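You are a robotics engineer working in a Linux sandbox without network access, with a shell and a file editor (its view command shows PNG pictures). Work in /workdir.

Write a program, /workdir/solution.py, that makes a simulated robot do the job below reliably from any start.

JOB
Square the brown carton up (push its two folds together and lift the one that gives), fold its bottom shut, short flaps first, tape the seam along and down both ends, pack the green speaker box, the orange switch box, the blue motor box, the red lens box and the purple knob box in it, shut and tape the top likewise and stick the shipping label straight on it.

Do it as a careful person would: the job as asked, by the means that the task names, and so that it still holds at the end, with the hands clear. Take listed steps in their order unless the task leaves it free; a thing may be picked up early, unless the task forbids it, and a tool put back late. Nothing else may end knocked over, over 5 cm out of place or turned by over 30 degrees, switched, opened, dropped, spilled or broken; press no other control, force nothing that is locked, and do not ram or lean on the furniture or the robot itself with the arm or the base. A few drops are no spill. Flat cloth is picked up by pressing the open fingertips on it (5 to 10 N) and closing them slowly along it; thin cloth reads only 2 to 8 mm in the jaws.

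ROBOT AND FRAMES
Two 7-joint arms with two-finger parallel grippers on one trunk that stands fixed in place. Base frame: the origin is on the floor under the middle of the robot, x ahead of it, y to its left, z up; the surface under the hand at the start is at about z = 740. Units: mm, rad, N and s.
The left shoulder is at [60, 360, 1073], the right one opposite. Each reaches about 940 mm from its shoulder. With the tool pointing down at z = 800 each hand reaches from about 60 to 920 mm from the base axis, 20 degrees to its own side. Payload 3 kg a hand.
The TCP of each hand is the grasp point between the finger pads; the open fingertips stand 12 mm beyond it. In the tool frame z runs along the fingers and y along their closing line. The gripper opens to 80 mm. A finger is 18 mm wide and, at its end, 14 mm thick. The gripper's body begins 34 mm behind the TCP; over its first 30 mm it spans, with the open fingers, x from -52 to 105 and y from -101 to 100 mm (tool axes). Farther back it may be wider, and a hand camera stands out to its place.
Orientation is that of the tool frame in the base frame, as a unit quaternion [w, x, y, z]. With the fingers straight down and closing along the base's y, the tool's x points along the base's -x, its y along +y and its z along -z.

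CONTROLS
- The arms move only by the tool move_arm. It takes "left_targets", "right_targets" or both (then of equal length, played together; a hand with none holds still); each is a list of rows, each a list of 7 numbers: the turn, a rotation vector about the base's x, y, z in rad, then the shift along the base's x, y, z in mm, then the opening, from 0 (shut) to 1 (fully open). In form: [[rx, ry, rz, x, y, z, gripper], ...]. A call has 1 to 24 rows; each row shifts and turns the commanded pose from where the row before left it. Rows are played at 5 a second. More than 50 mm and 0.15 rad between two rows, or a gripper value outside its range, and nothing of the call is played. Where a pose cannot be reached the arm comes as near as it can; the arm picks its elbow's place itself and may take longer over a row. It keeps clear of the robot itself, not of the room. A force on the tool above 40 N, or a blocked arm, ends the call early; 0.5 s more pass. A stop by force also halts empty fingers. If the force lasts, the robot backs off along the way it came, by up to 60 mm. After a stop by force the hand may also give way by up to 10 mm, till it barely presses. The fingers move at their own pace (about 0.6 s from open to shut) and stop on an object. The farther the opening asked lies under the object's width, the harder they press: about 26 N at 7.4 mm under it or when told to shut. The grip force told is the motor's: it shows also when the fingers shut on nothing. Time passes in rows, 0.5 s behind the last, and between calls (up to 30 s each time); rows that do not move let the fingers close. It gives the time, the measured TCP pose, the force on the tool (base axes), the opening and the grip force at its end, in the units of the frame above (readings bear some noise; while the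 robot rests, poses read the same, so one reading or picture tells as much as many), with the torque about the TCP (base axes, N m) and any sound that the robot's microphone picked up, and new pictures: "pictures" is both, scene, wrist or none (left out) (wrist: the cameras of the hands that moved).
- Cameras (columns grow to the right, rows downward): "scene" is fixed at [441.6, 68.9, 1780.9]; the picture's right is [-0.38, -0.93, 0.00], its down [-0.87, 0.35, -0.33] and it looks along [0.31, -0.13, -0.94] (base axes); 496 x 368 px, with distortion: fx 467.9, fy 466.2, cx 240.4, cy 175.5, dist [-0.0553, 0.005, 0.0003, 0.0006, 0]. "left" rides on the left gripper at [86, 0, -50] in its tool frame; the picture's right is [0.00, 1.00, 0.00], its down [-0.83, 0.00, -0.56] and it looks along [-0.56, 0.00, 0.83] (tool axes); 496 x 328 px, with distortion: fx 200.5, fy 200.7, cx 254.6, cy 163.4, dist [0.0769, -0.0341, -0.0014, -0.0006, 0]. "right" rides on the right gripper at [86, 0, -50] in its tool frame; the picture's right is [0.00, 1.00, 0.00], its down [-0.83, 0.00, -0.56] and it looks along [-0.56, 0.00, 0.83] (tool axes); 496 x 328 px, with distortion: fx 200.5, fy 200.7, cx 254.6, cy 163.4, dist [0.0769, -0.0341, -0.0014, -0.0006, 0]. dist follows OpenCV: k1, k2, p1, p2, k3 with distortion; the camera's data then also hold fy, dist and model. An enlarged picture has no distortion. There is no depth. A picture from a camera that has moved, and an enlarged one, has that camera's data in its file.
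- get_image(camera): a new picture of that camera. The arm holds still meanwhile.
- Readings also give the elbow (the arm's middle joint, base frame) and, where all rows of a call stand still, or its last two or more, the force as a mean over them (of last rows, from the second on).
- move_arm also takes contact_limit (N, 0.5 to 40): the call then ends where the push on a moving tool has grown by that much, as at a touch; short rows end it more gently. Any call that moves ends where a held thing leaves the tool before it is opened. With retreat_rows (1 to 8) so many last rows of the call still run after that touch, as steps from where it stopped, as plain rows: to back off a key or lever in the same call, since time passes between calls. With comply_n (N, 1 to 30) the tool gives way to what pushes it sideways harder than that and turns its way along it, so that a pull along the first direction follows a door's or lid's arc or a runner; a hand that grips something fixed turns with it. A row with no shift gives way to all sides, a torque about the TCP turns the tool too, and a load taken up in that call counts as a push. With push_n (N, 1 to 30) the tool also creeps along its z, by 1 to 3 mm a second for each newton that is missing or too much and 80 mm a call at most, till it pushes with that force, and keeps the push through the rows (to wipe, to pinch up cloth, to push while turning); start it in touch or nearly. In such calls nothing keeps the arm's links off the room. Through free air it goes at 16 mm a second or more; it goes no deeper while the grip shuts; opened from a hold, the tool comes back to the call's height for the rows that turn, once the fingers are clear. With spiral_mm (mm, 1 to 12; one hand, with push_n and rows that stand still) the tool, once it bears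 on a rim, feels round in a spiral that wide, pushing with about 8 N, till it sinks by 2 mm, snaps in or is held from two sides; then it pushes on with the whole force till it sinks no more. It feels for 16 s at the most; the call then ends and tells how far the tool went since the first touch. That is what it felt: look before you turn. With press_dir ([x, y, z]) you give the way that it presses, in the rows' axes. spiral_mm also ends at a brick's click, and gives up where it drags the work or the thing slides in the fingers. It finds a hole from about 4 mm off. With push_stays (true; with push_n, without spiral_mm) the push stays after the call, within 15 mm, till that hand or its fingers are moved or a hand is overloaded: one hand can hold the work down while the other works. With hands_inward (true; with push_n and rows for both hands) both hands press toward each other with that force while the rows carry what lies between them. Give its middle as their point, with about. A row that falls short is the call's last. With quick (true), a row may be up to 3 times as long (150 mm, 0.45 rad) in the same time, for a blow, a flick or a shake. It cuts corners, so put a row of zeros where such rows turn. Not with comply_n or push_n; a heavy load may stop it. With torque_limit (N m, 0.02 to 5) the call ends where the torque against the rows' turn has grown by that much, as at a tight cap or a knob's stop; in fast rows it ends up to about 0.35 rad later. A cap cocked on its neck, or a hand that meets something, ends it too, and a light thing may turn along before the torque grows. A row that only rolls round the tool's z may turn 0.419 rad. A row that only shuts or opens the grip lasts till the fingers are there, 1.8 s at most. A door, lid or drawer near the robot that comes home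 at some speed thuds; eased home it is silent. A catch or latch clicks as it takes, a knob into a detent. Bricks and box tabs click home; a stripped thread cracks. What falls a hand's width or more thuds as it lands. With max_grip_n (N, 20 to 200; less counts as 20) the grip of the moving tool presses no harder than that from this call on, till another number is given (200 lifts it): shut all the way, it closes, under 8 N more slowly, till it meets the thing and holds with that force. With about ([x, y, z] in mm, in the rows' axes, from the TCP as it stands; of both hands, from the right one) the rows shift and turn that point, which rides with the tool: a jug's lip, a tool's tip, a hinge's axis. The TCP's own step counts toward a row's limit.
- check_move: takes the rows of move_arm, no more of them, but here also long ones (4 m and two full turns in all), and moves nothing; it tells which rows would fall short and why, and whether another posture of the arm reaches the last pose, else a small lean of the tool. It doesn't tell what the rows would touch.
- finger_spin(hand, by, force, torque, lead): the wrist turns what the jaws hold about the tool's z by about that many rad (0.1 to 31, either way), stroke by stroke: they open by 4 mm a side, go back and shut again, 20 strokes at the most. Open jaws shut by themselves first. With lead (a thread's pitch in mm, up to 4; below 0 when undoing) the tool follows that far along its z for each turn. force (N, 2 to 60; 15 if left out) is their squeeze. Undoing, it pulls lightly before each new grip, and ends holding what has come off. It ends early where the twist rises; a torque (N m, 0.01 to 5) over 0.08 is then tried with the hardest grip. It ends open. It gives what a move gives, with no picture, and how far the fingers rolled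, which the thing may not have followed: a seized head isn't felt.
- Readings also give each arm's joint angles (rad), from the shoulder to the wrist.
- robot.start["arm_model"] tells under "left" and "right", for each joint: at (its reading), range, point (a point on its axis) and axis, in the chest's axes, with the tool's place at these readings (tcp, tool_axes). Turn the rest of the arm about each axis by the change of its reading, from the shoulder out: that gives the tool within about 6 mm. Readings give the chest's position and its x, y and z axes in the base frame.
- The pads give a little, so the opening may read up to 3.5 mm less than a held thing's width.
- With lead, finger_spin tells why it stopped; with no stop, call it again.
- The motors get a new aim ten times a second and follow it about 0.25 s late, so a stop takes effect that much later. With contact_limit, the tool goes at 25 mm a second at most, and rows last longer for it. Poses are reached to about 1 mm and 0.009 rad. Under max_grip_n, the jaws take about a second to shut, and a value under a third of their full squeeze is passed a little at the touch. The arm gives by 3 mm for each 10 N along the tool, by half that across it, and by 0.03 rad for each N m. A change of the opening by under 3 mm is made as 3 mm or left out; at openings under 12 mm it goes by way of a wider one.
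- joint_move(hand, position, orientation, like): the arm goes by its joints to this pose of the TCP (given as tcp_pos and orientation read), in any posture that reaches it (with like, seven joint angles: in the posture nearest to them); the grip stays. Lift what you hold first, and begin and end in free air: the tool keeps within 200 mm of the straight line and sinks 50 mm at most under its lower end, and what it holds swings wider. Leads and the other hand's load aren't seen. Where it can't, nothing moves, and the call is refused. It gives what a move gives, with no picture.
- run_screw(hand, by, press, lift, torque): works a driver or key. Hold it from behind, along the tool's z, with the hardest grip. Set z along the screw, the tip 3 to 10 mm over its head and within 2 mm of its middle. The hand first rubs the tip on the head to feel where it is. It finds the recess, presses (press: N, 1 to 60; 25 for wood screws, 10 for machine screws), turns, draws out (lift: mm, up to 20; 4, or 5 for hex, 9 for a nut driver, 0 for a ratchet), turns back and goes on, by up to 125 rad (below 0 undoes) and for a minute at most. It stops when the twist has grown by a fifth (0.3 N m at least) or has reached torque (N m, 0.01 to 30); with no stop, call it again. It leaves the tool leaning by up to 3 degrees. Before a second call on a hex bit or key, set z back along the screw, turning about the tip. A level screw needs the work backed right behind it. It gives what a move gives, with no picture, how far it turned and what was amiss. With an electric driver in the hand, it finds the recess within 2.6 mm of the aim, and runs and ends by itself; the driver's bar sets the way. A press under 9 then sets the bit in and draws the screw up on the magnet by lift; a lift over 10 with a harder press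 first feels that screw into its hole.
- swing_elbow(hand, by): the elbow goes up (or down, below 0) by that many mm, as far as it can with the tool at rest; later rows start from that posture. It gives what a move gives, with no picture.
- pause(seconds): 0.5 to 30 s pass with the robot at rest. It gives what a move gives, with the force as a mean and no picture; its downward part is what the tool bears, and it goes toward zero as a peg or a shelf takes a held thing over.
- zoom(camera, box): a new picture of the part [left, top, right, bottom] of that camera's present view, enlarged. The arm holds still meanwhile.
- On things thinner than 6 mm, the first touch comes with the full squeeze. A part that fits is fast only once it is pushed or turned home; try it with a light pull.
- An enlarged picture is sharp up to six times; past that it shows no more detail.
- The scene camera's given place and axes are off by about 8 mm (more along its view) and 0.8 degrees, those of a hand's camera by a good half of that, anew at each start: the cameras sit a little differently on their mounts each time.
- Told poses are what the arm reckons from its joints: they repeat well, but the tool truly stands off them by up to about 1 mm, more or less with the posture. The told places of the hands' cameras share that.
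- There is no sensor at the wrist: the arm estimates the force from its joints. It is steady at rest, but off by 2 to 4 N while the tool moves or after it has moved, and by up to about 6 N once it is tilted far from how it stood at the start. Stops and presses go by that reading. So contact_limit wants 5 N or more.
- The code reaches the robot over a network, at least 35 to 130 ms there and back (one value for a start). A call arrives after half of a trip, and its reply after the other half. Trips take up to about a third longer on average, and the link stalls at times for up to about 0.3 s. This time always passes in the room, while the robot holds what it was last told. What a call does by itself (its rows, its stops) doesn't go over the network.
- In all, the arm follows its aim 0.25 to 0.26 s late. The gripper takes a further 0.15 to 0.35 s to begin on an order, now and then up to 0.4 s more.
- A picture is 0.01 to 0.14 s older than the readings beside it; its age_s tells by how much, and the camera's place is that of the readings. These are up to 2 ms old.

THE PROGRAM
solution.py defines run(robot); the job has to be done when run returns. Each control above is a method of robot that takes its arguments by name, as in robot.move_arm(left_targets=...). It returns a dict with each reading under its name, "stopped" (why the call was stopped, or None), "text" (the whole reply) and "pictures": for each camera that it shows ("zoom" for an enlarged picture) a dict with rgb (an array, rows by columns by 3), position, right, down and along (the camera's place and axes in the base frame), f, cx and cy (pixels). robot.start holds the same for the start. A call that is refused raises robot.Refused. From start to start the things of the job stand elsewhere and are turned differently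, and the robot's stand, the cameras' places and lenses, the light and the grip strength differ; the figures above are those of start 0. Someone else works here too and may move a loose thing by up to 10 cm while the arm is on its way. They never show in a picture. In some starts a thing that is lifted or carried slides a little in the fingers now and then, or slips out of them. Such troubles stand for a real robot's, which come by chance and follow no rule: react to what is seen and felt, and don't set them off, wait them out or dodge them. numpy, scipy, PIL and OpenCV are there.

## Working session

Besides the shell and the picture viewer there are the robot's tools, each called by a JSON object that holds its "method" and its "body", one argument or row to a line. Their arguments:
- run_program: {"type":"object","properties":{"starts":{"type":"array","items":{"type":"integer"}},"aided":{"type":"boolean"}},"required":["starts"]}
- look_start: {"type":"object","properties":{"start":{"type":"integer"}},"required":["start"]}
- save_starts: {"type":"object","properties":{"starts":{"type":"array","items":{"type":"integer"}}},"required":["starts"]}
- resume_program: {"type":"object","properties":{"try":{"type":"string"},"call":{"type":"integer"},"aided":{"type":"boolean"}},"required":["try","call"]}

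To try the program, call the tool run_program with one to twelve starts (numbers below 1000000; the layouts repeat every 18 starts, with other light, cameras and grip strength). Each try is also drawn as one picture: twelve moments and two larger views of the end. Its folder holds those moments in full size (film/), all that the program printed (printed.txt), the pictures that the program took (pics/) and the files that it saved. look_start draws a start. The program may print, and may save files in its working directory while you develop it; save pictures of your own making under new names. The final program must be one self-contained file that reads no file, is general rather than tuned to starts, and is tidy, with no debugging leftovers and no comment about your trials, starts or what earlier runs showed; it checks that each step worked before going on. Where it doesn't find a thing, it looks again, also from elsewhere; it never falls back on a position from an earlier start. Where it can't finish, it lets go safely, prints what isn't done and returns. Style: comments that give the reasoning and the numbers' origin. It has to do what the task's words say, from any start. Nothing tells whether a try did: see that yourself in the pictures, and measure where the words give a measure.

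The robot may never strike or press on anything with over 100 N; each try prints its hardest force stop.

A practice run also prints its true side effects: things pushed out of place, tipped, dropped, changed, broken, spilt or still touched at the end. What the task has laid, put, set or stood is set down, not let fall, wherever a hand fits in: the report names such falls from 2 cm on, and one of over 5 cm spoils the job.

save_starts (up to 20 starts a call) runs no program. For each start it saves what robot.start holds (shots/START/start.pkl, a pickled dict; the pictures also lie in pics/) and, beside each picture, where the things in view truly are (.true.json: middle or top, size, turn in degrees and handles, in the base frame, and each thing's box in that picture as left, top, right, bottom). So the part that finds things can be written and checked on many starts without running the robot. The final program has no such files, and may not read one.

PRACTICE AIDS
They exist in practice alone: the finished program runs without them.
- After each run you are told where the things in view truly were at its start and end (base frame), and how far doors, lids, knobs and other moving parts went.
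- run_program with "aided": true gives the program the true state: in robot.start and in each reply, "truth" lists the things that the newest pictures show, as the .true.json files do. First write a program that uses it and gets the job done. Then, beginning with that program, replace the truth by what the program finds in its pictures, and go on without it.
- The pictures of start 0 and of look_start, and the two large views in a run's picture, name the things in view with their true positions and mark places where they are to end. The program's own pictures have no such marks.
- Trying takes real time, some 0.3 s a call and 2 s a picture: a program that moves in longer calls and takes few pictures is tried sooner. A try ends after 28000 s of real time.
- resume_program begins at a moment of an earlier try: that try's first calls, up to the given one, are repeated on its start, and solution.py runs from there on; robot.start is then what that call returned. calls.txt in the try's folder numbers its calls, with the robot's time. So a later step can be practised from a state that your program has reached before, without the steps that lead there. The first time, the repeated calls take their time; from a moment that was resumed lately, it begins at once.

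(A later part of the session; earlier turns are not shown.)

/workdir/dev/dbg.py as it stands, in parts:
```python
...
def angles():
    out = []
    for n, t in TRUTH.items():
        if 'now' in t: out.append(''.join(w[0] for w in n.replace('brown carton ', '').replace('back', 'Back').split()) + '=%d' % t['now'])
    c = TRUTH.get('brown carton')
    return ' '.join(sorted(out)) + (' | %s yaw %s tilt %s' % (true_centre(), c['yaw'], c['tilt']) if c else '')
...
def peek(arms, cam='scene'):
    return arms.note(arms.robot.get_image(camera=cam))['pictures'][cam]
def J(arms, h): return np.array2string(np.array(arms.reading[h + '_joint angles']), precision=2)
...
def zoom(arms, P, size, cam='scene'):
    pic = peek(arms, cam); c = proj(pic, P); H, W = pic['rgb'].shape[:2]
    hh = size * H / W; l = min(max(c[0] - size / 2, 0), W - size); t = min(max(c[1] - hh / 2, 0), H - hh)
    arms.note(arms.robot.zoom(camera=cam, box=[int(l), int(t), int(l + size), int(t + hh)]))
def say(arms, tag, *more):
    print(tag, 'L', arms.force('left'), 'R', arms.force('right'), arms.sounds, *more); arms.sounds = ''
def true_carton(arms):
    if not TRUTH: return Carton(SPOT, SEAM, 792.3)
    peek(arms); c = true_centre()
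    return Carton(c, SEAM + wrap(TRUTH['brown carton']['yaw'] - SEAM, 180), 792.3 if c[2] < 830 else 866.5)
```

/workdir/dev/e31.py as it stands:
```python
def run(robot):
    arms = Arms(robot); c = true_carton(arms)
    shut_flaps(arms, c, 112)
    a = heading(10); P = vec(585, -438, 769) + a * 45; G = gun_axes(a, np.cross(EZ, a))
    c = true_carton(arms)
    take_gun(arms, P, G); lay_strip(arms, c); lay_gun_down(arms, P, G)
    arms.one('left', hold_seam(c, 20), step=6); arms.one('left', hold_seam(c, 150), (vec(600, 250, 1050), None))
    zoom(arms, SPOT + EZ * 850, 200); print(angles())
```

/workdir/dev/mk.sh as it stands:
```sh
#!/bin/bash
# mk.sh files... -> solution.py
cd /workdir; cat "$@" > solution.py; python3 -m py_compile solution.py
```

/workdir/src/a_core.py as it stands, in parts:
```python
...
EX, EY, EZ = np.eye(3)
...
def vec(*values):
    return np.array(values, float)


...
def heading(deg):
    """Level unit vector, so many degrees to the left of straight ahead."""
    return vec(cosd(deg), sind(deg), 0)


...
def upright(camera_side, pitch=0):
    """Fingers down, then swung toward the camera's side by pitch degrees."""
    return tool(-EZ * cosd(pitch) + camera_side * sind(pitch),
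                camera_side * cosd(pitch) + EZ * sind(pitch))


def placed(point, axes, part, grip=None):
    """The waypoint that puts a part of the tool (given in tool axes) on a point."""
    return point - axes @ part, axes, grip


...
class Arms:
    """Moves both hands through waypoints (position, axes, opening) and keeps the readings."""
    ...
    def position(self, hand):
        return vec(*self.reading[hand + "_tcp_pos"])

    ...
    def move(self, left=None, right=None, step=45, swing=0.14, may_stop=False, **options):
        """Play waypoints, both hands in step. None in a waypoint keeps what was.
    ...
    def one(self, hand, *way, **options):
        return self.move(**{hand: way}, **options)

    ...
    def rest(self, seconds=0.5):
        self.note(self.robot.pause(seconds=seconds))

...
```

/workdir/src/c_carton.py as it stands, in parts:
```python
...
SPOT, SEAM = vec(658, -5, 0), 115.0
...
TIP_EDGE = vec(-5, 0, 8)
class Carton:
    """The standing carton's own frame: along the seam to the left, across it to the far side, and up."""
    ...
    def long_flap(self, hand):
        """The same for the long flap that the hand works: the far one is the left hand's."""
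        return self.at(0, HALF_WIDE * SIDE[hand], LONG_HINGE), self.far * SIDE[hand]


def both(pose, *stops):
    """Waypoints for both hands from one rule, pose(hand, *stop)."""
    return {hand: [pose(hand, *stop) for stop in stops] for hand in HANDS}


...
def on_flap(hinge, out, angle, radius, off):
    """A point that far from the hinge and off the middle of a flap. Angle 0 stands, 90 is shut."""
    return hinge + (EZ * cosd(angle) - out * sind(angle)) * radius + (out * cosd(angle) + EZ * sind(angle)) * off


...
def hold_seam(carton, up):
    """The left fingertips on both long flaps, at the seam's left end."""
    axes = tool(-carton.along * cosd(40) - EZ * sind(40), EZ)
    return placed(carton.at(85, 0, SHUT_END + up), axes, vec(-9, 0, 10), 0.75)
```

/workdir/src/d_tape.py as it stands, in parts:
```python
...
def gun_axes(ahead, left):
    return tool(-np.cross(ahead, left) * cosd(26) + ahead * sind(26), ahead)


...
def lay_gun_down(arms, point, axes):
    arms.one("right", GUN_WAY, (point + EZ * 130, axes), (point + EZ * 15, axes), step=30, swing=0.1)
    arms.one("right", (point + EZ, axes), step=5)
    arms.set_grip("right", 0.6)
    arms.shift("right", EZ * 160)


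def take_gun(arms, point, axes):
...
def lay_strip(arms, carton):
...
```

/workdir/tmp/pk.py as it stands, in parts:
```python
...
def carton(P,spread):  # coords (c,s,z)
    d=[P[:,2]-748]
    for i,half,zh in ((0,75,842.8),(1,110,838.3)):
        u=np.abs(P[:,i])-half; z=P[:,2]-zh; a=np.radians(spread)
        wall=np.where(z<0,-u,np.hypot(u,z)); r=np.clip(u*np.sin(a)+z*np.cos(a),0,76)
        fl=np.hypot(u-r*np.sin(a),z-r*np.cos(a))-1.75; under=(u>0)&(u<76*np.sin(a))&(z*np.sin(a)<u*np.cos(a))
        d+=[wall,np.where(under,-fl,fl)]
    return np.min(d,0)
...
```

```bash
cd /workdir; cat dev/e9.py dev/lib0.py dev/mock.py dev/kin.py tmp/p3.py; cat runs/052_start12/printed.txt; tail -15 runs/052_start12/calls.txt
```

```text
def run(robot):
    b=Bot(robot)
    t=b.truth['brown carton']; c=vec(*t['centre'][:2],740); u=rot(EZ,t['yaw'])@EX; w=np.cross(EZ,u)
    def show(tag):
        T=b.truth
        print(tag,b.force('right'),b.force('left'),[T[k]['now'] for k in T if 'left wall' in k],T['brown carton']['centre'],T['brown carton']['yaw'],T['brown carton']['tilt'],b.last['stopped'])
    R0=frame(-EZ,-w)
    L=lambda a,z: c+u*a+EZ*z
    RL=rot(w,-2)@R0
    KL=vec(0,-14,12); KR=vec(0,14,12)
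    RR=rot(w,10)@R0
    b.go(left=[(L(-130,100),RL,0.0)],right=[(L(290,100),RR,0.0)])
    b.go(left=[(L(-116,7)-RL@KL,RL),(L(-111,1.8)-RL@KL,RL)],right=[(L(266,14)-RR@KR,RR),(L(261,9.5)-RR@KR,RR)],pictures='scene')
    def C(th,F):
        r=np.radians(th); p=vec(110+150*np.cos(r),3.5+150*np.sin(r)); d=unit(p-vec(-110,3.5))
        p=p-d*F*0.5+vec(0,1)
        return L(*p),L(-110+F*0.5*d[0],1.8)
    def arc(ths,F,RR,RL,KL,pic='none'):
        l=[];r=[]
        for th in ths:
            a,bb=C(th,F); r.append((a-RR@KR,RR)); l.append((bb-RL@KL,RL))
        b.go(left=l,right=r,pictures=pic); show('%d'%ths[-1])
    arc([2,2],14,RR,RL,KL); arc([3,4,6,8,11,14,17,20,24],18,RR,RL,KL);arc([24,24],7,RR,RL,KL)
    a,bb=C(24,7); way=[]
    for k in range(1,13):
        ph=np.radians(90*k/12); R=rot(EZ,-90*k/12)@R0
        ext=14*np.cos(ph)+9*np.sin(ph)
        # the corner rolls along the fold: follow it so that the carton stays
        K=vec(-9,-14,12)
        way.append((bb+R0@vec(-9,0,0)-R@K,R))
    b.go(left=way); show('turned')
    RL=b.cmd['left'][1]; KL=vec(-9,-14,12)-RL.T@R0@vec(-9,0,0)
    arc([28,32,36,40,44,48],6,RR,RL,KL)
    RL0=RL; K=vec(-9,-14,12); side=R0@vec(-9,0,0)
    def pose(ph,d=0):
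        r=np.radians(ph); be=max(0,ph-49); rb=np.radians(be)
        sh=np.interp(ph,[48,52,72],[0,50,140])
        h=max(1.8+10*np.sin(rb),106*np.sin(rb)-61*np.cos(rb)+5)
        R=rot(w,-be)@RL0
        ua=-110+sh+220-np.sqrt(220**2-h*h)+np.interp(ph,[48,90],[2.5,-1.5])
        dd=np.interp(ph,[48,70],[3,1])+d
        return (L(ua,h)+side-R@K,R),(L(110+sh+(150-dd)*np.cos(r),4.5+(150-dd)*np.sin(r))-RR@KR,RR)
    def arc2(ths,d=0,pic='none'):
        W=[pose(t,d) for t in ths]
        b.go(left=[x[0] for x in W],right=[x[1] for x in W],pictures=pic,step=15); show('%d'%ths[-1])
    arc2([49,50,51,52,56,60]); arc2([64,68,72]); arc2([76,80,84]); arc2([88,92,95],2,'scene'); arc2([95,95],4)
    p=b.cmd['left'][0]
    b.go(left=[(p-u*4-EZ*2,None),(p-u*8-EZ*3,None),(p-u*8-EZ*3,None)]); show('left 8')
    b.go(left=[(p-u*15+EZ*5,None),(p-u*60+EZ*70,None),(p-u*120+EZ*220,None)]); show('left off')
    P=lambda x,d:pose(x,d)[1]
    for a in (105,115,125,135):
        b.go(right=[P(x,3) for x in (a-7,a-3,a)]); show(a)
    for a in (125,115,105,95,85,75):
        b.go(right=[P(x,1 if a>100 else -1) for x in (a+7,a+3,a)]); show(a)
import json
import numpy as np
import cv2
from scipy.spatial.transform import Rotation as Rot

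np.set_printoptions(precision=1, suppress=True, linewidth=200)
EX, EY, EZ = np.eye(3)
def vec(*a): return np.array(a, float)
def unit(v): return np.asarray(v, float) / np.linalg.norm(v)
def rot(axis, deg): return Rot.from_rotvec(unit(axis) * np.radians(deg)).as_matrix()
def frame(z, x):
    z = unit(z); x = unit(x - z * np.dot(x, z))
    return np.column_stack([x, np.cross(z, x), z])
DOWN = frame(-EZ, -EX)

class Bot:
    def __init__(s, robot):
        s.r = robot; s.last = robot.start; s.grip = {}
        s.truth = {}
        s.note(robot.start)
        for h in ('left', 'right'):
            s.grip[h] = min(1.0, s.last[h + '_grip_width'] / 80)
            if s.last[h + '_finger_force'] > 5: s.grip[h] = 0.0
        s.cmd = {}
        s.sync()
    def sync(s, hands=('left', 'right')):
        for h in hands: s.cmd[h] = (s.pos(h), s.ori(h))
    def note(s, r):
        if 'left_tcp_pos' in r: s.last = r
        for t in r.get('truth') or []: s.truth[t['name']] = t
        return r
    def pos(s, h): return np.array(s.last[h + '_tcp_pos'], float)
    def ori(s, h):
        w, x, y, z = s.last[h + '_orientation']
        return Rot.from_quat([x, y, z, w]).as_matrix()
    def force(s, h): return np.array(s.last[h + '_contact_force'], float)
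    def rows(s, h, way, n=None, step=45.0, turn=0.14):
        p, R = s.cmd[h]; out = []
        for w in way:
            q = p if w[0] is None else np.asarray(w[0], float)
            Q = R if w[1] is None else w[1]
            g = w[2] if len(w) > 2 and w[2] is not None else s.grip[h]
            rv = Rot.from_matrix(Q @ R.T).as_rotvec()
            k = max(1, int(np.ceil(max(np.linalg.norm(q - p) / step, np.linalg.norm(rv) / turn))))
            out += [list(rv / k) + list((q - p) / k) + [g]] * k
            p, R = q, Q; s.grip[h] = g
        s.cmd[h] = (p, R)
        return out
    def go(s, left=None, right=None, step=45.0, turn=0.14, pictures='none', log=False, **kw):
        R = {h: s.rows(h, w, step=step, turn=turn) for h, w in (('left', left), ('right', right)) if w}
        n = max(len(v) for v in R.values())
        for h in R: R[h] += [[0.0] * 6 + [R[h][-1][6]]] * (n - len(R[h]))
        for i in range(0, n, 24):
            a = {h + '_targets': [[float(x) for x in r] for r in v[i:i + 24]] for h, v in R.items()}
            r = s.note(s.r.move_arm(pictures=pictures if i + 24 >= n else 'none', **a, **kw))
            if r['stopped']:
                s.sync(R); break
        if log:
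            for h in R: print(' ', h, s.pos(h), 'F', s.force(h), 'w', r[h + '_grip_width'], r[h + '_finger_force'], 'stop:', r['stopped'])
        return r
    def zoom_at(s, cam, c, size):
        W, H = (496, 368) if cam == 'scene' else (496, 328)
        w = size; hh = size * H / W
        l = min(max(c[0] - w / 2, 0), W - w); t = min(max(c[1] - hh / 2, 0), H - hh)
        return s.note(s.r.zoom(camera=cam, box=[int(l), int(t), int(l + w), int(t + hh)]))
CAM_P = vec(86, 0, -50)
CAM_ALONG = unit([-0.5625, 0, 0.827])
def look_pose(target, direction, dist, up):
    """tool pose whose camera looks along direction at target from dist; up = rough direction of tool x"""
    a = unit(direction); u = unit(up - a * np.dot(up, a))
    # camera axes in tool: along, cu
    cu = unit([0.827, 0, 0.5625])
    R = np.column_stack([a, u, np.cross(a, u)]) @ np.column_stack([CAM_ALONG, cu, np.cross(CAM_ALONG, cu)]).T
    c = np.asarray(target, float) - a * dist
    return c - R @ CAM_P, R
def angles(b):
    out=[]
    for n,t in b.truth.items():
        if 'now' in t: out.append(''.join(w[0] for w in n.replace('brown carton ','').replace('back','Back').split())+'=%d'%t['now'])
    c=b.truth.get('brown carton')
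    return ' '.join(sorted(out))+' | %s yaw %s tilt %s'%(c['centre'],c['yaw'],c['tilt'])

def st(b,tag='',r=None):
    print(tag,'R',b.pos('right'),b.force('right'),'L',b.pos('left'),b.force('left'),angles(b),(b.last['stopped'] or '')[:60])
ROLLER=vec(-208,-35,0)
def gun_pose(c,t,psi):
    n=-EZ; r=np.radians(psi)
    s=n*np.cos(r)+t*np.sin(r); a=n*np.sin(r)-t*np.cos(r)
    R=np.column_stack([-a,-s,np.cross(a,s)])
    return c-R@ROLLER,R
def extra(r):
    return [l for l in r['text'].split('\n') if not l.startswith(('t:','left_','right_','chest','pictures'))]
GT=26.0
def gun_tool(a,l):
    n=np.cross(a,l); r=np.radians(GT)
    return frame(-n*np.cos(r)+a*np.sin(r),a)
def gun_at(c,t,gam):
    r=np.radians(gam); a=-EZ*np.sin(r)-t*np.cos(r); l=EZ*np.cos(r)-t*np.sin(r)
    return c-189*a+35*l,gun_tool(a,l)
ROLL2=gun_tool(EX,EY).T@vec(189,-35,0)
def proj(pic,P):
    d=np.asarray(P,float)-pic['position']; z=d@pic['along']; x=d@pic['right']/z; y=d@pic['down']/z
    k=pic.get('dist',np.zeros(5)); r2=x*x+y*y; s=1+k[0]*r2+k[1]*r2*r2
    return np.stack([pic['f']*x*s+pic['cx'],pic.get('fy',pic['f'])*y*s+pic['cy']],-1)
def heard(b): return [l for l in extra(b.last) if 'joints allow' not in l and 'stops so' not in l]
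def J(b,h): return np.array2string(np.array(b.last[h+'_joint angles']),precision=2)
def centre(b):
    c=b.truth['brown carton']; u=rot(EZ,c['yaw'])@EX
    return vec(*c['centre'])+np.cross(EZ,u)*76.75,u
def jmove(b,h,p,R,like=None):
    kw={} if like is None else dict(like=[float(x) for x in like])
    r=b.note(b.r.joint_move(hand=h,position=[float(x) for x in p],orientation=[float(x) for x in Rot.from_matrix(R).as_quat()[[3,0,1,2]]],**kw))
    b.cmd[h]=(np.array(p,float),R); return r
def az(d): return rot(EZ,d)@EX
"""Kinematic stand-in for the robot: follows rows by min-norm IK, logs margins and clearances."""
import sys; sys.path.insert(0,'/workdir/dev')
import numpy as np, traceback
from scipy.spatial.transform import Rotation as Rot
from kin import ARM, rodr
from plan import jac, logm
def seg(a,b,n): return a+(b-a)*np.linspace(0,1,n)[:,None]
HANDPTS=np.array([(0,y,z,20) for y in np.linspace(-81,81,7) for z in (-56,-90)]+[(-35,0,-62,18),(93,0,-67,19),(55,0,-85,10),(0,0,-15,14)])
def spheres(h,q):
    p,R,P,A=ARM[h].fk(q,True)
    S=[np.c_[seg(P[1],P[3],6),np.full(6,62)],np.c_[seg(P[3],P[5],10),np.linspace(62,52,10)],np.c_[seg(P[5],p-R[:,2]*207,3),np.full(3,52)],
       np.c_[seg(p-R[:,2]*240,p-R[:,2]*140,4),np.full(4,45)],np.c_[p+HANDPTS[:,:3]@R.T,HANDPTS[:,3]]]
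    return np.vstack(S),P
def clear(qL,qR):
    a,_=spheres('left',qL); b,_=spheres('right',qR)
    d=np.linalg.norm(a[:,None,:3]-b[None,:,:3],axis=2)-a[:,None,3]-b[None,:,3]
    i,j=np.unravel_index(d.argmin(),d.shape); return d.min(),i,j
class Refused(Exception): pass
class Mock:
    Refused=Refused
    def __init__(s,qL=(0.134,-0.072,0.127,2.152,0.01,1.061,0.255),qR=(0.141,0.201,0.082,1.953,-0.019,0.988,0.232)):
        s.q={'left':np.array(qL,float),'right':np.array(qR,float)}; s.g={'left':1,'right':1}; s.log=[]; s.t=0
        s.cmd={h:ARM[h].fk(s.q[h]) for h in s.q}; s.start=s.reply()
    def reply(s):
        r={'text':'','stopped':None,'pictures':{},'t':s.t}
        for h in s.q:
            p,R=s.cmd[h]; x,y,z,w=Rot.from_matrix(R).as_quat()
            r.update({h+'_tcp_pos':list(p),h+'_orientation':[w,x,y,z],h+'_contact_force':[0,0,0],h+'_grip_width':80*s.g[h],h+'_finger_force':0,h+'_joint angles':list(s.q[h]),h+'_torque':[0,0,0]})
        return r
    def where(s):
        return '/'.join('%s:%d'%(f.name,f.lineno) for f in traceback.extract_stack() if f.filename.endswith(('solution.py','prog')) and f.name not in ('move','one','shift','set_grip','posture','run','<module>'))
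    def measure(s,st,hands):
        for h in hands:
            A=ARM[h]; q=s.q[h]; a,B,J,P=jac(A,q); m=A.margin(q); S,_=spheres(h,q)
            v=dict(mar=m.min(),sig=np.linalg.svd(J,compute_uv=False)[-1],err=-np.linalg.norm(a-s.cmd[h][0]),ey=-abs(P[3][1]),low=(S[:23,2]-S[:23,3]).min())
            for k,x in v.items():
                if x<st[h].get(k,1e9):
                    st[h][k]=x
                    if k=='mar': st[h]['j']=m.argmin()+1
        c=clear(s.q['left'],s.q['right'])
        if c[0]<st['clear'][0]: st['clear']=c
    def move_arm(s,left_targets=None,right_targets=None,**k):
        T={h:t for h,t in (('left',left_targets),('right',right_targets)) if t}; st={'clear':(1e9,),**{h:{} for h in T}}
        for i in range(len(next(iter(T.values())))):
            for h,t in T.items():
                r=np.array(t[i]); p,R=s.cmd[h]; s.g[h]=r[6]; q=s.q[h]
                for f in (.5,1):
                    p1=p+r[3:6]*f; R1=Rot.from_rotvec(r[:3]*f).as_matrix()@R
                    for it in range(12):
                        a,B,J,P=jac(ARM[h],q); e=np.r_[(p1-a)/1000,logm(R1@B.T)]
                        if np.abs(e).max()<3e-4: break
                        q=np.clip(q+J.T@np.linalg.solve(J@J.T+1e-4*np.eye(6),e),*ARM[h].rng.T)
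                s.q[h]=q; s.cmd[h]=(p1,R1)
            s.measure(st,T); s.t+=.2
        s.t+=.5; s.log.append((s.where(),st,{h:s.q[h].copy() for h in T})); return s.reply()
    def joint_move(s,hand,position,orientation,like):
        w,x,y,z=orientation; R=Rot.from_quat([x,y,z,w]).as_matrix(); p=np.array(position)
        q,e,r=ARM[hand].ik(p,R,np.array(like,float),null=0); q0=s.q[hand]; p0=s.cmd[hand][0]; st={'clear':(1e9,),hand:{}}; dev=0; sink=0
        for f in np.linspace(0,1,12):
            s.q[hand]=q0+(q-q0)*f; s.cmd[hand]=ARM[hand].fk(s.q[hand]); s.measure(st,[hand])
            dev=max(dev,np.linalg.norm(s.cmd[hand][0]-(p0+(p-p0)*f))); sink=max(sink,min(p0[2],p[2])-s.cmd[hand][0][2])
        s.cmd[hand]=(p,R); s.measure(st,[hand]); s.t+=3
        s.log.append((s.where()+' JOINT dev %d sink %d'%(dev,sink),st,{hand:q.copy()})); return s.reply()
    def pause(s,seconds): s.t+=seconds; return s.reply()
    def get_image(s,camera): r=s.reply(); r['pictures']={camera:None}; return r
    def report(s,all=False,mar=.15,sig=.06,cl=25):
        for w,st,q in s.log:
            bad=st['clear'][0]<cl or any(v['mar']<mar or v['sig']<sig or v['err']<-3 or v['ey']<-550 or v['low']<810 for h,v in st.items() if h!='clear')
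            if all or bad: print(w,'clear %d (%d,%d)'%st['clear'],*['| %s mar %.2f(q%d) sig %.3f err %d ey %d low %d %s'%(h[0],v['mar'],v['j'],v['sig'],-v['err'],-v['ey'],v['low'],np.round(q[h],2)) for h,v in st.items() if h!='clear'])
def load(*files):
    g={'say':lambda *a:0,'peek':lambda *a:0,'angles':lambda:'','J':lambda *a:'','zoom':lambda *a:0,'print':lambda *a,**k:0}
    for f in files: exec(compile(open('/workdir/'+f).read(),f+'.prog','exec'),g)
    return g
import pickle, numpy as np
from scipy.spatial.transform import Rotation as Rot
from scipy.optimize import least_squares
AM=pickle.load(open('/workdir/shots/0/start.pkl','rb'))['arm_model']
CH=np.array([0,0,1073.])
def rodr(a,t):
    K=np.array([[0,-a[2],a[1]],[a[2],0,-a[0]],[-a[1],a[0],0]])
    return np.eye(3)+np.sin(t)*K+(1-np.cos(t))*K@K
class Arm:
    def __init__(s,h):
        m=AM[h]; s.at=np.array(m['at']); s.rng=np.array(m['range']); s.P=np.array(m['point'])+CH
        s.A=np.array(m['axis']); s.A/=np.linalg.norm(s.A,axis=1)[:,None]
        s.tcp=np.array(m['tcp'])+CH; s.R=Rot.from_matrix(np.array(m['tool_axes']).T).as_matrix()
    def fk(s,q,full=False):
        R=np.eye(3); t=np.zeros(3); P=[];A=[]
        for i in range(7):
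            P.append(R@s.P[i]+t); A.append(R@s.A[i])
            Q=rodr(s.A[i],q[i]-s.at[i]); t=t+R@(s.P[i]-Q@s.P[i]); R=R@Q
        if full: return R@s.tcp+t,R@s.R,np.array(P),np.array(A)
        return R@s.tcp+t,R@s.R
    def ik(s,p,R,q0=None,it=100,mar=0.03,null=0.1):
        q=(s.at if q0 is None else q0).copy(); mid=s.rng.mean(1); half=(s.rng[:,1]-s.rng[:,0])/2
        for k in range(it):
            a,B,P,A=s.fk(q,True)
            e=np.r_[(p-a)/300,Rot.from_matrix(R@B.T).as_rotvec()]
            if np.linalg.norm(e)<1e-4 and k>10: break
            J=np.vstack([np.cross(A,a-P).T/300,A.T])
            Ji=J.T@np.linalg.inv(J@J.T+1e-3*np.eye(6))
            u=(q-mid)/half
            dq=Ji@e+(np.eye(7)-np.linalg.pinv(J)@J)@(-null*u**5*(k<it*0.7))
            n=np.abs(dq).max()
            if n>0.3: dq*=0.3/n
            q=np.clip(q+dq,s.rng[:,0]+mar,s.rng[:,1]-mar)
        a,B=s.fk(q)
        return q,np.linalg.norm(p-a),np.linalg.norm(Rot.from_matrix(R@B.T).as_rotvec())
    def margin(s,q): return np.minimum(q-s.rng[:,0],s.rng[:,1]-q)
    def best(s,p,R,n=20,seed=0):
        rs=np.random.RandomState(seed); out=[]
        for k in range(n):
            q0=s.at if k==0 else s.rng[:,0]+rs.rand(7)*(s.rng[:,1]-s.rng[:,0])
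            q,e,r=s.ik(p,R,q0)
            if e<2 and r<0.02: out.append((s.margin(q).min(),q))
        return sorted(out,key=lambda x:-x[0])
ARM={h:Arm(h) for h in ('left','right')}
import sys; sys.path.insert(0,'/workdir/dev')
from mock import *
g=load('src/a_core.py','src/c_carton.py','src/d_tape.py','src/e_boxes.py','dev/e31.py'); globals().update({k:v for k,v in g.items() if k not in ('print',)})
g['true_carton']=lambda a:Carton(SPOT,SEAM,792.3)
m=Mock([0.46,0.4,0.1,1.62,-0.83,0.29,-1.38],[ 0.3,0.1,0.1,2.2,-0.16,0.78,0.3])
run(m)
m.report(cl=45)
shorts L [-1.   0.4  6.3] R [-0.8 -1.   3.8]  Bbf=90 Btf=-67 Bw=91 fbf=90 ftf=-61 lbf=89 ltf=107 lw=88 rbf=89 rtf=106 rw=88 | [653.5 -12.5 792. ] yaw 118.0 tilt 90
Bbf=90 Btf=-67 Bw=91 fbf=90 ftf=-61 lbf=89 ltf=60 lw=88 rbf=89 rtf=59 rw=88 | [653.5 -12.5 792. ] yaw 118.0 tilt 90
hold L [1.  2.  1.9] R [ 1.5 -1.3  2.9]  Bbf=90 Btf=-67 Bw=91 fbf=90 ftf=-61 lbf=89 ltf=94 lw=88 rbf=89 rtf=94 rw=88 | [653.5 -12.5 792. ] yaw 118.0 tilt 90
far L [4.2 1.4 3.7] R [ 2.1 -1.9  2.5]  Bbf=90 Btf=63 Bw=91 fbf=90 ftf=-61 lbf=89 ltf=94 lw=88 rbf=89 rtf=95 rw=88 | [653.  -12.5 792. ] yaw 118.0 tilt 90
near L [-0.8  1.5  6.6] R [-0.1  0.9 -1.6]  Bbf=90 Btf=62 Bw=91 fbf=90 ftf=-7 lbf=89 ltf=87 lw=88 rbf=89 rtf=88 rw=88 | [652. -13. 792.] yaw 119.0 tilt 90
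   ! stopped in row 11 (right hand): the force on the tool passed its limit at 40 N (the readings are from after the stop); the commanded pose is now the measured one []
Traceback (most recent call last):
  File "solution.py", line 466, in run
    shut_flaps(arms, c, 112)
    ~~~~~~~~~~^^^^^^^^^^^^^^
  File "solution.py", line 347, in shut_flaps
    arms.move(left=[long("left", max(64, a)) for a in range(0, 91, 9)], right=[long("right", a) for a in range(0, 91, 9)])
    ~~~~~~~~~^^^^^^^^^^^^^^^^^^^^^^^^^^^^^^^^^^^^^^^^^^^^^^^^^^^^^^^^^^^^^^^^^^^^^^^^^^^^^^^^^^^^^^^^^^^^^^^^^^^^^^^^^^^^^
  File "solution.py", line 126, in move
    raise Trouble("a move was cut short (%s)" % (reply["stopped"] or "out of reach"))
<run_path>.Trouble: a move was cut short (stopped in row 11 (right hand): the force on the tool passed its limit at 40 N (the readings are from after the stop); the commanded pose is now the measured one)
321 641.2 s move_arm
322 642.7 s move_arm
323 643.9 s move_arm
324 644.0 s get_image
325 644.0 s get_image
326 649.4 s move_arm
327 650.8 s move_arm
328 671.3 s pause
329 672.9 s move_arm
330 672.9 s get_image
331 674.9 s move_arm
332 677.3 s move_arm
333 681.5 s move_arm
334 685.2 s move_arm
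335 688.4 s move_arm
```

```bash
cd /workdir; ls runs/052_start12 runs/052_start12/film runs/052_start12/pics; nproc; free -g
```

```text
runs/052_start12:
calls.txt
film
film.png
pics
printed.txt
solution.py

runs/052_start12/film:
00_644s.png
01_644s.png
02_644s.png
03_644s.png
04_644s.png
05_644s.png
06_673s.png
07_673s.png
08_673s.png
09_673s.png
10_688s.png
11_688s.png

runs/052_start12/pics:
394_left.json
394_left.png
395_scene.json
395_scene.png
400_scene.json
400_scene.png
2
               total        used        free      shared  buff/cache   available
Mem:               3           0           3           0           0           3
Swap:              0           0           0
```

View /workdir/runs/052_start12/film/11_688s.png

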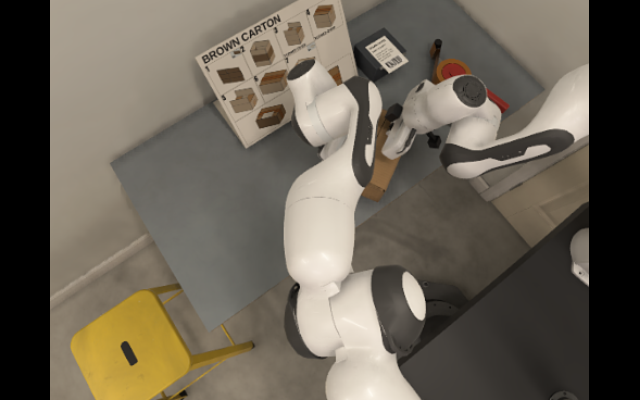

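View /workdir/runs/052_start12/film.png

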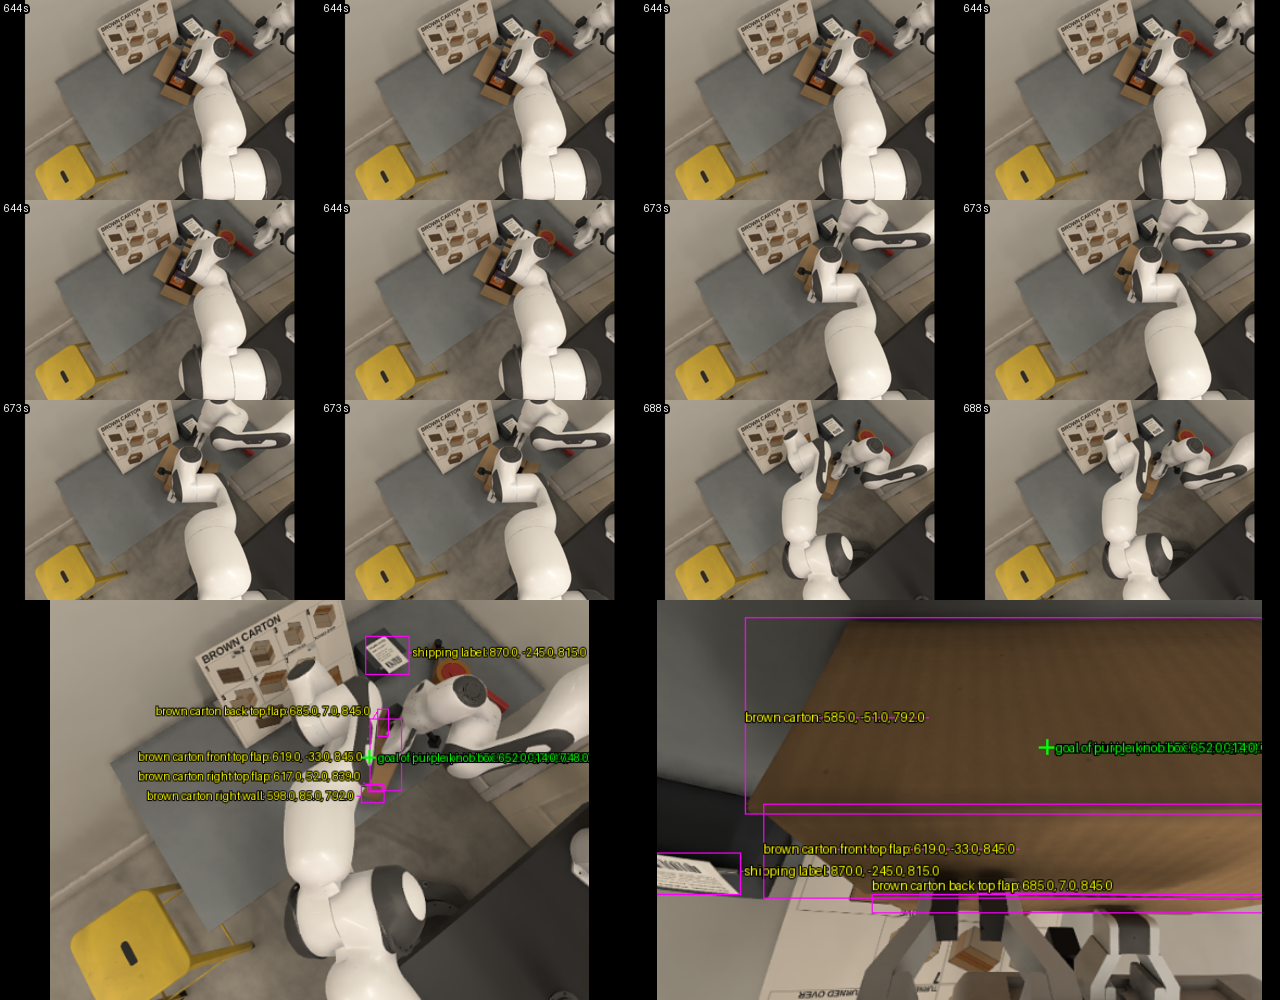

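```bash
cd /workdir; cat > dev/e32.py <<'EOF'
def run(robot):
    arms = Arms(robot); carton = Carton(vec(653.5,-12.5,0),118,792.3)
    def long(hand, angle, up=0, away=0):
        hinge, out = carton.long_flap(hand)
        point = on_flap(hinge, out, angle, max(54, 60 - angle / 3), 6)
        point = point + EZ * up + out * away + carton.along * (35 if hand == "left" else -55)
        pitch = np.interp(angle, (-70, 0, 64), (8, -5, -35) if hand == "left" else (0, 0, -22))
        return placed(point, upright(out, pitch), TIP_EDGE, 0)
    arms.move(left=[long("left", max(64, a)) for a in range(0, 73, 9)], right=[long("right", a) for a in range(0, 73, 9)])
    for a in (72, 76, 80, 83, 86, 88, 90):
        ok = arms.move(**both(long, (a,), (a,)), may_stop=True); peek(arms); say(arms, a, arms.position('right') - arms.aim['right'][0], angles())
        if not ok: break
EOF
dev/mk.sh src/a_core.py dev/dbg.py src/c_carton.py src/d_tape.py src/e_boxes.py dev/e32.py
```

```text
(no output)
```

{"method": "resume_program", "body": {
  "try": "052_start12",
  "call": 334,
  "aided": true
}}

```text
start 12: the program ran to its end; ended at 695 s after 15 calls; force stops 0; side effects: wj carton back top is still touched; wj carton front top is still touched; picture: runs/053_start12/film.png
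truly, at the start (base frame, mm): brown carton middle [700.0, 65.0, 742.0], turned -90.0 degrees; green speaker box middle [649.0, 310.0, 757.0], turned -117.0 degrees; brown carton inside top [655.0, 65.0, 818.0], turned -90.0 degrees; orange switch box middle [640.0, 418.0, 757.0], turned 77.0 degrees; blue motor box middle [837.0, 366.0, 757.0], turned 125.0 degrees; red lens box middle [758.0, 228.0, 757.0], turned -175.0 degrees; purple knob box middle [539.0, 319.0, 757.0], turned 87.0 degrees; shipping label middle [870.0, -245.0, 815.0], turned -90.0 degrees; brown carton back bottom flap middle [611.0, -85.0, 751.0], turned to 0.0 degrees (shut 90.0, open 0.0); brown carton back wall middle [700.0, -85.0, 751.0], turned to 178.0 degrees (shut 90.0, open 0.0); brown carton back top flap middle [789.0, -85.0, 751.0], turned to 0.0 degrees (shut 90.0, open 0.0); brown carton front bottom flap middle [611.0, 65.0, 742.0], turned to 0.0 degrees (shut 90.0, open 0.0); brown carton left bottom flap middle [615.0, 100.0, 748.0], turned to 0.0 degrees (shut 90.0, open 0.0); brown carton left wall middle [700.0, 100.0, 748.0], turned to 2.0 degrees (shut 90.0, open 0.0); brown carton front top flap middle [789.0, 65.0, 742.0], turned to 0.0 degrees (shut 90.0, open 0.0); brown carton left top flap middle [785.0, 100.0, 748.0], turned to 0.0 degrees (shut 90.0, open 0.0)
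truly, at the end (base frame, mm): brown carton middle [585.0, -51.0, 792.0], turned 119.0 degrees; green speaker box middle [701.0, -69.0, 764.0], turned -155.0 degrees; brown carton inside top [653.0, -14.0, 748.0], turned 119.0 degrees; orange switch box middle [643.0, 53.0, 798.0], turned 26.0 degrees; blue motor box middle [699.0, -53.0, 798.0], turned 26.0 degrees; red lens box middle [635.0, 67.0, 764.0], turned -154.0 degrees; purple knob box middle [672.0, 1.0, 760.0], turned 25.0 degrees; shipping label middle [870.0, -245.0, 815.0], turned -90.0 degrees; brown carton back top flap middle [685.0, 7.0, 843.0], turned to 90.3 degrees (shut 90.0, open 0.0); brown carton left top flap middle [687.0, -78.0, 839.0], turned to 90.0 degrees (shut 90.0, open 0.0); brown carton right top flap middle [617.0, 52.0, 839.0], turned to 90.0 degrees (shut 90.0, open 0.0); brown carton front top flap middle [619.0, -33.0, 843.0], turned to 90.3 degrees (shut 90.0, open 0.0); brown carton back wall middle [719.0, 25.0, 792.0], turned to 91.1 degrees (shut 90.0, open 0.0); brown carton left wall middle [706.0, -111.0, 792.0], turned to 88.9 degrees (shut 90.0, open 0.0); brown carton right wall middle [598.0, 85.0, 792.0], turned to 88.9 degrees (shut 90.0, open 0.0); brown carton left bottom flap middle [687.0, -78.0, 745.0], turned to 89.7 degrees (shut 90.0, open 0.0)
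truly, parts that move: brown carton back bottom flap turns from 90 (shut) to 0 (open) degrees: 0 at the start, 0 to 90 on the way, 90 at the end; brown carton back wall turns from 90 (shut) to 0 (open) degrees: 178 at the start, 91.1 to 178 on the way, 91.1 at the end; brown carton back top flap turns from 90 (shut) to 0 (open) degrees: 0 at the start, -67.4 to 90.3 on the way, 90.3 at the end; brown carton front bottom flap turns from 90 (shut) to 0 (open) degrees: 0 at the start, 0 to 90 on the way, 90 at the end; brown carton left bottom flap turns from 90 (shut) to 0 (open) degrees: 0 at the start, 0 to 89.7 on the way, 89.7 at the end; brown carton left wall turns from 90 (shut) to 0 (open) degrees: 2 at the start, 2 to 88.9 on the way, 88.9 at the end; brown carton front top flap turns from 90 (shut) to 0 (open) degrees: 0 at the start, -61.6 to 90.3 on the way, 90.3 at the end; brown carton left top flap turns from 90 (shut) to 0 (open) degrees: 0 at the start, -66 to 107.3 on the way, 90 at the end
72 L [1.6 1.7 7. ] R [-4.9 -0.4  2.9]  [-1.4 -1.   2.1] Bbf=90 Btf=76 Bw=91 ftf=71 ltf=88 lw=88 rbf=89 rtf=89 rw=88 | [652. -13. 792.] yaw 119.0 tilt 90
76 L [1.5 2.7 7.2] R [-3.1 -1.5  2.9]  [-0.9 -0.7  2. ] Bbf=90 Btf=81 Bw=91 ftf=77 ltf=89 lw=88 rbf=89 rtf=89 rw=88 | [652. -13. 792.] yaw 119.0 tilt 90
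80 L [1.8 1.8 7.9] R [-3.4 -0.7  3.7]  [ 0.3 -0.1  2.5] Bbf=90 Btf=85 Bw=91 ftf=81 lbf=89 ltf=89 lw=88 rbf=89 rtf=89 rw=88 | [652. -13. 792.] yaw 119.0 tilt 90
83 L [1.6 1.  8. ] R [-3.1 -1.2  2.7]  [-0.1 -0.4  3. ] Bbf=90 Btf=89 Bw=91 ftf=84 lbf=89 ltf=89 lw=88 rbf=89 rtf=89 rw=88 | [652. -13. 792.] yaw 119.0 tilt 90
86 L [ 0.9  1.9 11.8] R [-3.7 -1.7  3.6]  [-0.4 -0.5  3. ] Bbf=90 Btf=90 Bw=91 ftf=87 lbf=89 ltf=89 lw=88 rbf=89 rtf=89 rw=88 | [652. -13. 792.] yaw 119.0 tilt 90
88 L [-0.1  2.4 14.4] R [-2.6 -1.4  3.8]  [-0.2 -0.1  3. ] Bbf=90 Btf=90 Bw=91 ftf=90 lbf=89 ltf=90 lw=88 rbf=89 rtf=90 rw=88 | [652. -13. 792.] yaw 119.0 tilt 90
90 L [-0.6  4.4 18.7] R [-2.6 -0.8  6.4]  [-0.4 -0.2  4.9] Bbf=90 Btf=90 Bw=91 ftf=90 lbf=89 ltf=90 lw=88 rbf=89 rtf=90 rw=88 | [652. -13. 792.] yaw 119.0 tilt 90
```

```bash
cd /workdir; python3 - <<'EOF'
s=open('src/c_carton.py').read()
s=s.replace('''    arms.move(left=[long("left", max(64, a)) for a in range(0, 91, 9)], right=[long("right", a) for a in range(0, 91, 9)])
    arms.rest(15)''','''    arms.move(left=[long("left", max(64, a + 8)) for a in range(0, 73, 9)], right=[long("right", a) for a in range(0, 73, 9)])
    arms.move(left=[long("left", 84)], right=[long("right", 86)], step=3)
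    arms.rest(15)''')
open('src/c_carton.py','w').write(s)
EOF
cat > dev/e32.py <<'EOF'
def run(robot):
    arms = Arms(robot); carton = Carton(vec(653.5,-12.5,0),118,792.3)
    def long(hand, angle, up=0, away=0):
        hinge, out = carton.long_flap(hand)
        point = on_flap(hinge, out, angle, max(54, 60 - angle / 3), 6)
        point = point + EZ * up + out * away + carton.along * (35 if hand == "left" else -55)
        pitch = np.interp(angle, (-70, 0, 64), (8, -5, -35) if hand == "left" else (0, 0, -22))
        return placed(point, upright(out, pitch), TIP_EDGE, 0)
    arms.move(left=[long("left", max(64, a + 8)) for a in range(0, 73, 9)], right=[long("right", a) for a in range(0, 73, 9)])
    arms.move(left=[long("left", 84)], right=[long("right", 86)], step=3)
    arms.rest(15); peek(arms); say(arms, 'longs', angles())
    arms.one("left", long("left", 60), long("left", 40), long("left", 40, 50), hold_seam(carton, 90), hold_seam(carton, 50)); peek(arms); say(arms, 'hop', angles())
    arms.one("left", hold_seam(carton, -5), step=8); peek(arms); say(arms, 'held', angles())
    arms.one("right", long("right", 86, 100))
    a = heading(10); P = vec(585, -438, 769) + a * 45; G = gun_axes(a, np.cross(EZ, a))
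    c = true_carton(arms); print(angles())
    take_gun(arms, P, G); lay_strip(arms, c); lay_gun_down(arms, P, G)
    arms.one('left', hold_seam(c, 20), step=6); arms.one('left', hold_seam(c, 150))
    arms.one('left', (vec(600, 250, 1050), upright(heading(60))))
    zoom(arms, SPOT + EZ * 850, 200); print(angles(), J(arms, 'left'))
EOF
dev/mk.sh src/a_core.py dev/dbg.py src/c_carton.py src/d_tape.py src/e_boxes.py dev/e32.py
```

```text
(no output)
```

{"method": "resume_program", "body": {
  "try": "052_start12",
  "call": 334,
  "aided": true
}}

```text
start 12: the program ran to its end; ended at 795 s after 67 calls; force stops 0; side effects: none; picture: runs/054_start12/film.png
truly, at the start (base frame, mm): brown carton middle [700.0, 65.0, 742.0], turned -90.0 degrees; green speaker box middle [649.0, 310.0, 757.0], turned -117.0 degrees; brown carton inside top [655.0, 65.0, 818.0], turned -90.0 degrees; orange switch box middle [640.0, 418.0, 757.0], turned 77.0 degrees; blue motor box middle [837.0, 366.0, 757.0], turned 125.0 degrees; red lens box middle [758.0, 228.0, 757.0], turned -175.0 degrees; purple knob box middle [539.0, 319.0, 757.0], turned 87.0 degrees; shipping label middle [870.0, -245.0, 815.0], turned -90.0 degrees; brown carton back bottom flap middle [611.0, -85.0, 751.0], turned to 0.0 degrees (shut 90.0, open 0.0); brown carton back wall middle [700.0, -85.0, 751.0], turned to 178.0 degrees (shut 90.0, open 0.0); brown carton back top flap middle [789.0, -85.0, 751.0], turned to 0.0 degrees (shut 90.0, open 0.0); brown carton front bottom flap middle [611.0, 65.0, 742.0], turned to 0.0 degrees (shut 90.0, open 0.0); brown carton left bottom flap middle [615.0, 100.0, 748.0], turned to 0.0 degrees (shut 90.0, open 0.0); brown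 carton left wall middle [700.0, 100.0, 748.0], turned to 2.0 degrees (shut 90.0, open 0.0); brown carton front top flap middle [789.0, 65.0, 742.0], turned to 0.0 degrees (shut 90.0, open 0.0); brown carton left top flap middle [785.0, 100.0, 748.0], turned to 0.0 degrees (shut 90.0, open 0.0)
truly, at the end (base frame, mm): brown carton middle [585.0, -51.0, 792.0], turned 119.0 degrees; green speaker box middle [700.0, -69.0, 764.0], turned -155.0 degrees; blue motor box middle [698.0, -53.0, 798.0], turned 26.0 degrees; purple knob box middle [672.0, 1.0, 760.0], turned 25.0 degrees; shipping label middle [870.0, -245.0, 815.0], turned -90.0 degrees; red tape gun middle [678.0, -403.0, 769.0], turned 10.0 degrees; brown carton right top flap middle [617.0, 52.0, 841.0], turned to 87.3 degrees (shut 90.0, open 0.0); brown carton back top flap middle [696.0, 13.0, 871.0], turned to 42.2 degrees (shut 90.0, open 0.0); brown carton front top flap middle [609.0, -38.0, 870.0], turned to 46.0 degrees (shut 90.0, open 0.0); brown carton left wall middle [705.0, -111.0, 792.0], turned to 88.9 degrees (shut 90.0, open 0.0); label feeder middle [896.0, -245.0, 777.0], turned -90.0 degrees; brown carton back wall middle [719.0, 25.0, 792.0], turned to 91.1 degrees (shut 90.0, open 0.0); brown carton left top flap middle [687.0, -78.0, 841.0], turned to 87.5 degrees (shut 90.0, open 0.0); brown carton left bottom flap middle [687.0, -78.0, 745.0], turned to 89.7 degrees (shut 90.0, open 0.0)
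truly, parts that move: brown carton back bottom flap turns from 90 (shut) to 0 (open) degrees: 0 at the start, 0 to 90 on the way, 90 at the end; brown carton back wall turns from 90 (shut) to 0 (open) degrees: 178 at the start, 91.1 to 178 on the way, 91.1 at the end; brown carton back top flap turns from 90 (shut) to 0 (open) degrees: 0 at the start, 0 to 90.3 on the way, 42.2 at the end; brown carton front bottom flap turns from 90 (shut) to 0 (open) degrees: 0 at the start, 0 to 90 on the way, 90 at the end; brown carton left bottom flap turns from 90 (shut) to 0 (open) degrees: 0 at the start, 0 to 89.7 on the way, 89.7 at the end; brown carton left wall turns from 90 (shut) to 0 (open) degrees: 2 at the start, 2 to 88.9 on the way, 88.9 at the end; brown carton front top flap turns from 90 (shut) to 0 (open) degrees: 0 at the start, -7.9 to 90.3 on the way, 46 at the end; brown carton left top flap turns from 90 (shut) to 0 (open) degrees: 0 at the start, 0 to 90 on the way, 87.5 at the end
longs L [1.6 0.  8.3] R [-2.6  2.2  1.4]  Bbf=90 Btf=90 Bw=91 fbf=90 ftf=88 lbf=89 ltf=89 lw=88 rbf=89 rtf=89 rw=88 | [652. -13. 792.] yaw 119.0 tilt 90
hop L [-0.7 -0.9  3.6] R [-2.7  0.5  1.9]  Bbf=90 Btf=43 Bw=91 fbf=90 ftf=88 lbf=89 ltf=89 lw=88 rbf=89 rtf=89 rw=88 | [652. -13. 792.] yaw 119.0 tilt 90
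held L [-1.6  0.5 20.6] R [-0.1  1.2 -1.3]  Bbf=90 Btf=90 Bw=91 fbf=90 ftf=90 lbf=89 ltf=90 lw=88 rbf=89 rtf=90 rw=88 | [652. -13. 792.] yaw 119.0 tilt 90
Bbf=90 Btf=90 Bw=91 fbf=90 ftf=90 lbf=89 ltf=90 lw=88 rbf=89 rtf=90 rw=88 | [652. -13. 792.] yaw 119.0 tilt 90
wall 48 -6.5 L [-1.6  0.1 21.6] R [ 0.3  2.5 -8.6] 
wall 30 -6.5 L [-1.5 -0.2 21.4] R [-1.   2.3 -9.5] 
wall 10 -6.5 L [-1.6 -0.2 21.7] R [ 0.8  1.7 -8.4] 
top -6.5 L [-1.3 -0.4 21.5] R [ 0.1  3.6 -1.7] 
-84 L [-1.1 -1.  20.8] R [ 1.2  2.6 -2.5] 
-64 L [-1.  -0.5 21.3] R [ 0.7  0.7 -1.8] 
-44 L [-1.3 -0.8 21. ] R [ 0.6  0.5 -3. ] 
-24 L [-1.3 -0.6 21.5] R [ 0.   0.5 -2.1] 
-4 L [-1.2 -0.7 21.4] R [-0.9  1.6 -1.2] 
16 L [-1.1 -0.7 20.9] R [-0.3  0.9 -4. ] 
Bbf=90 Btf=42 Bw=91 fbf=90 ftf=46 lbf=89 ltf=87 lw=88 rbf=89 rtf=87 rw=88 | [652. -13. 792.] yaw 119.0 tilt 90 [-1.12  0.14  1.36  2.09 -0.17  1.02 -1.77]
```

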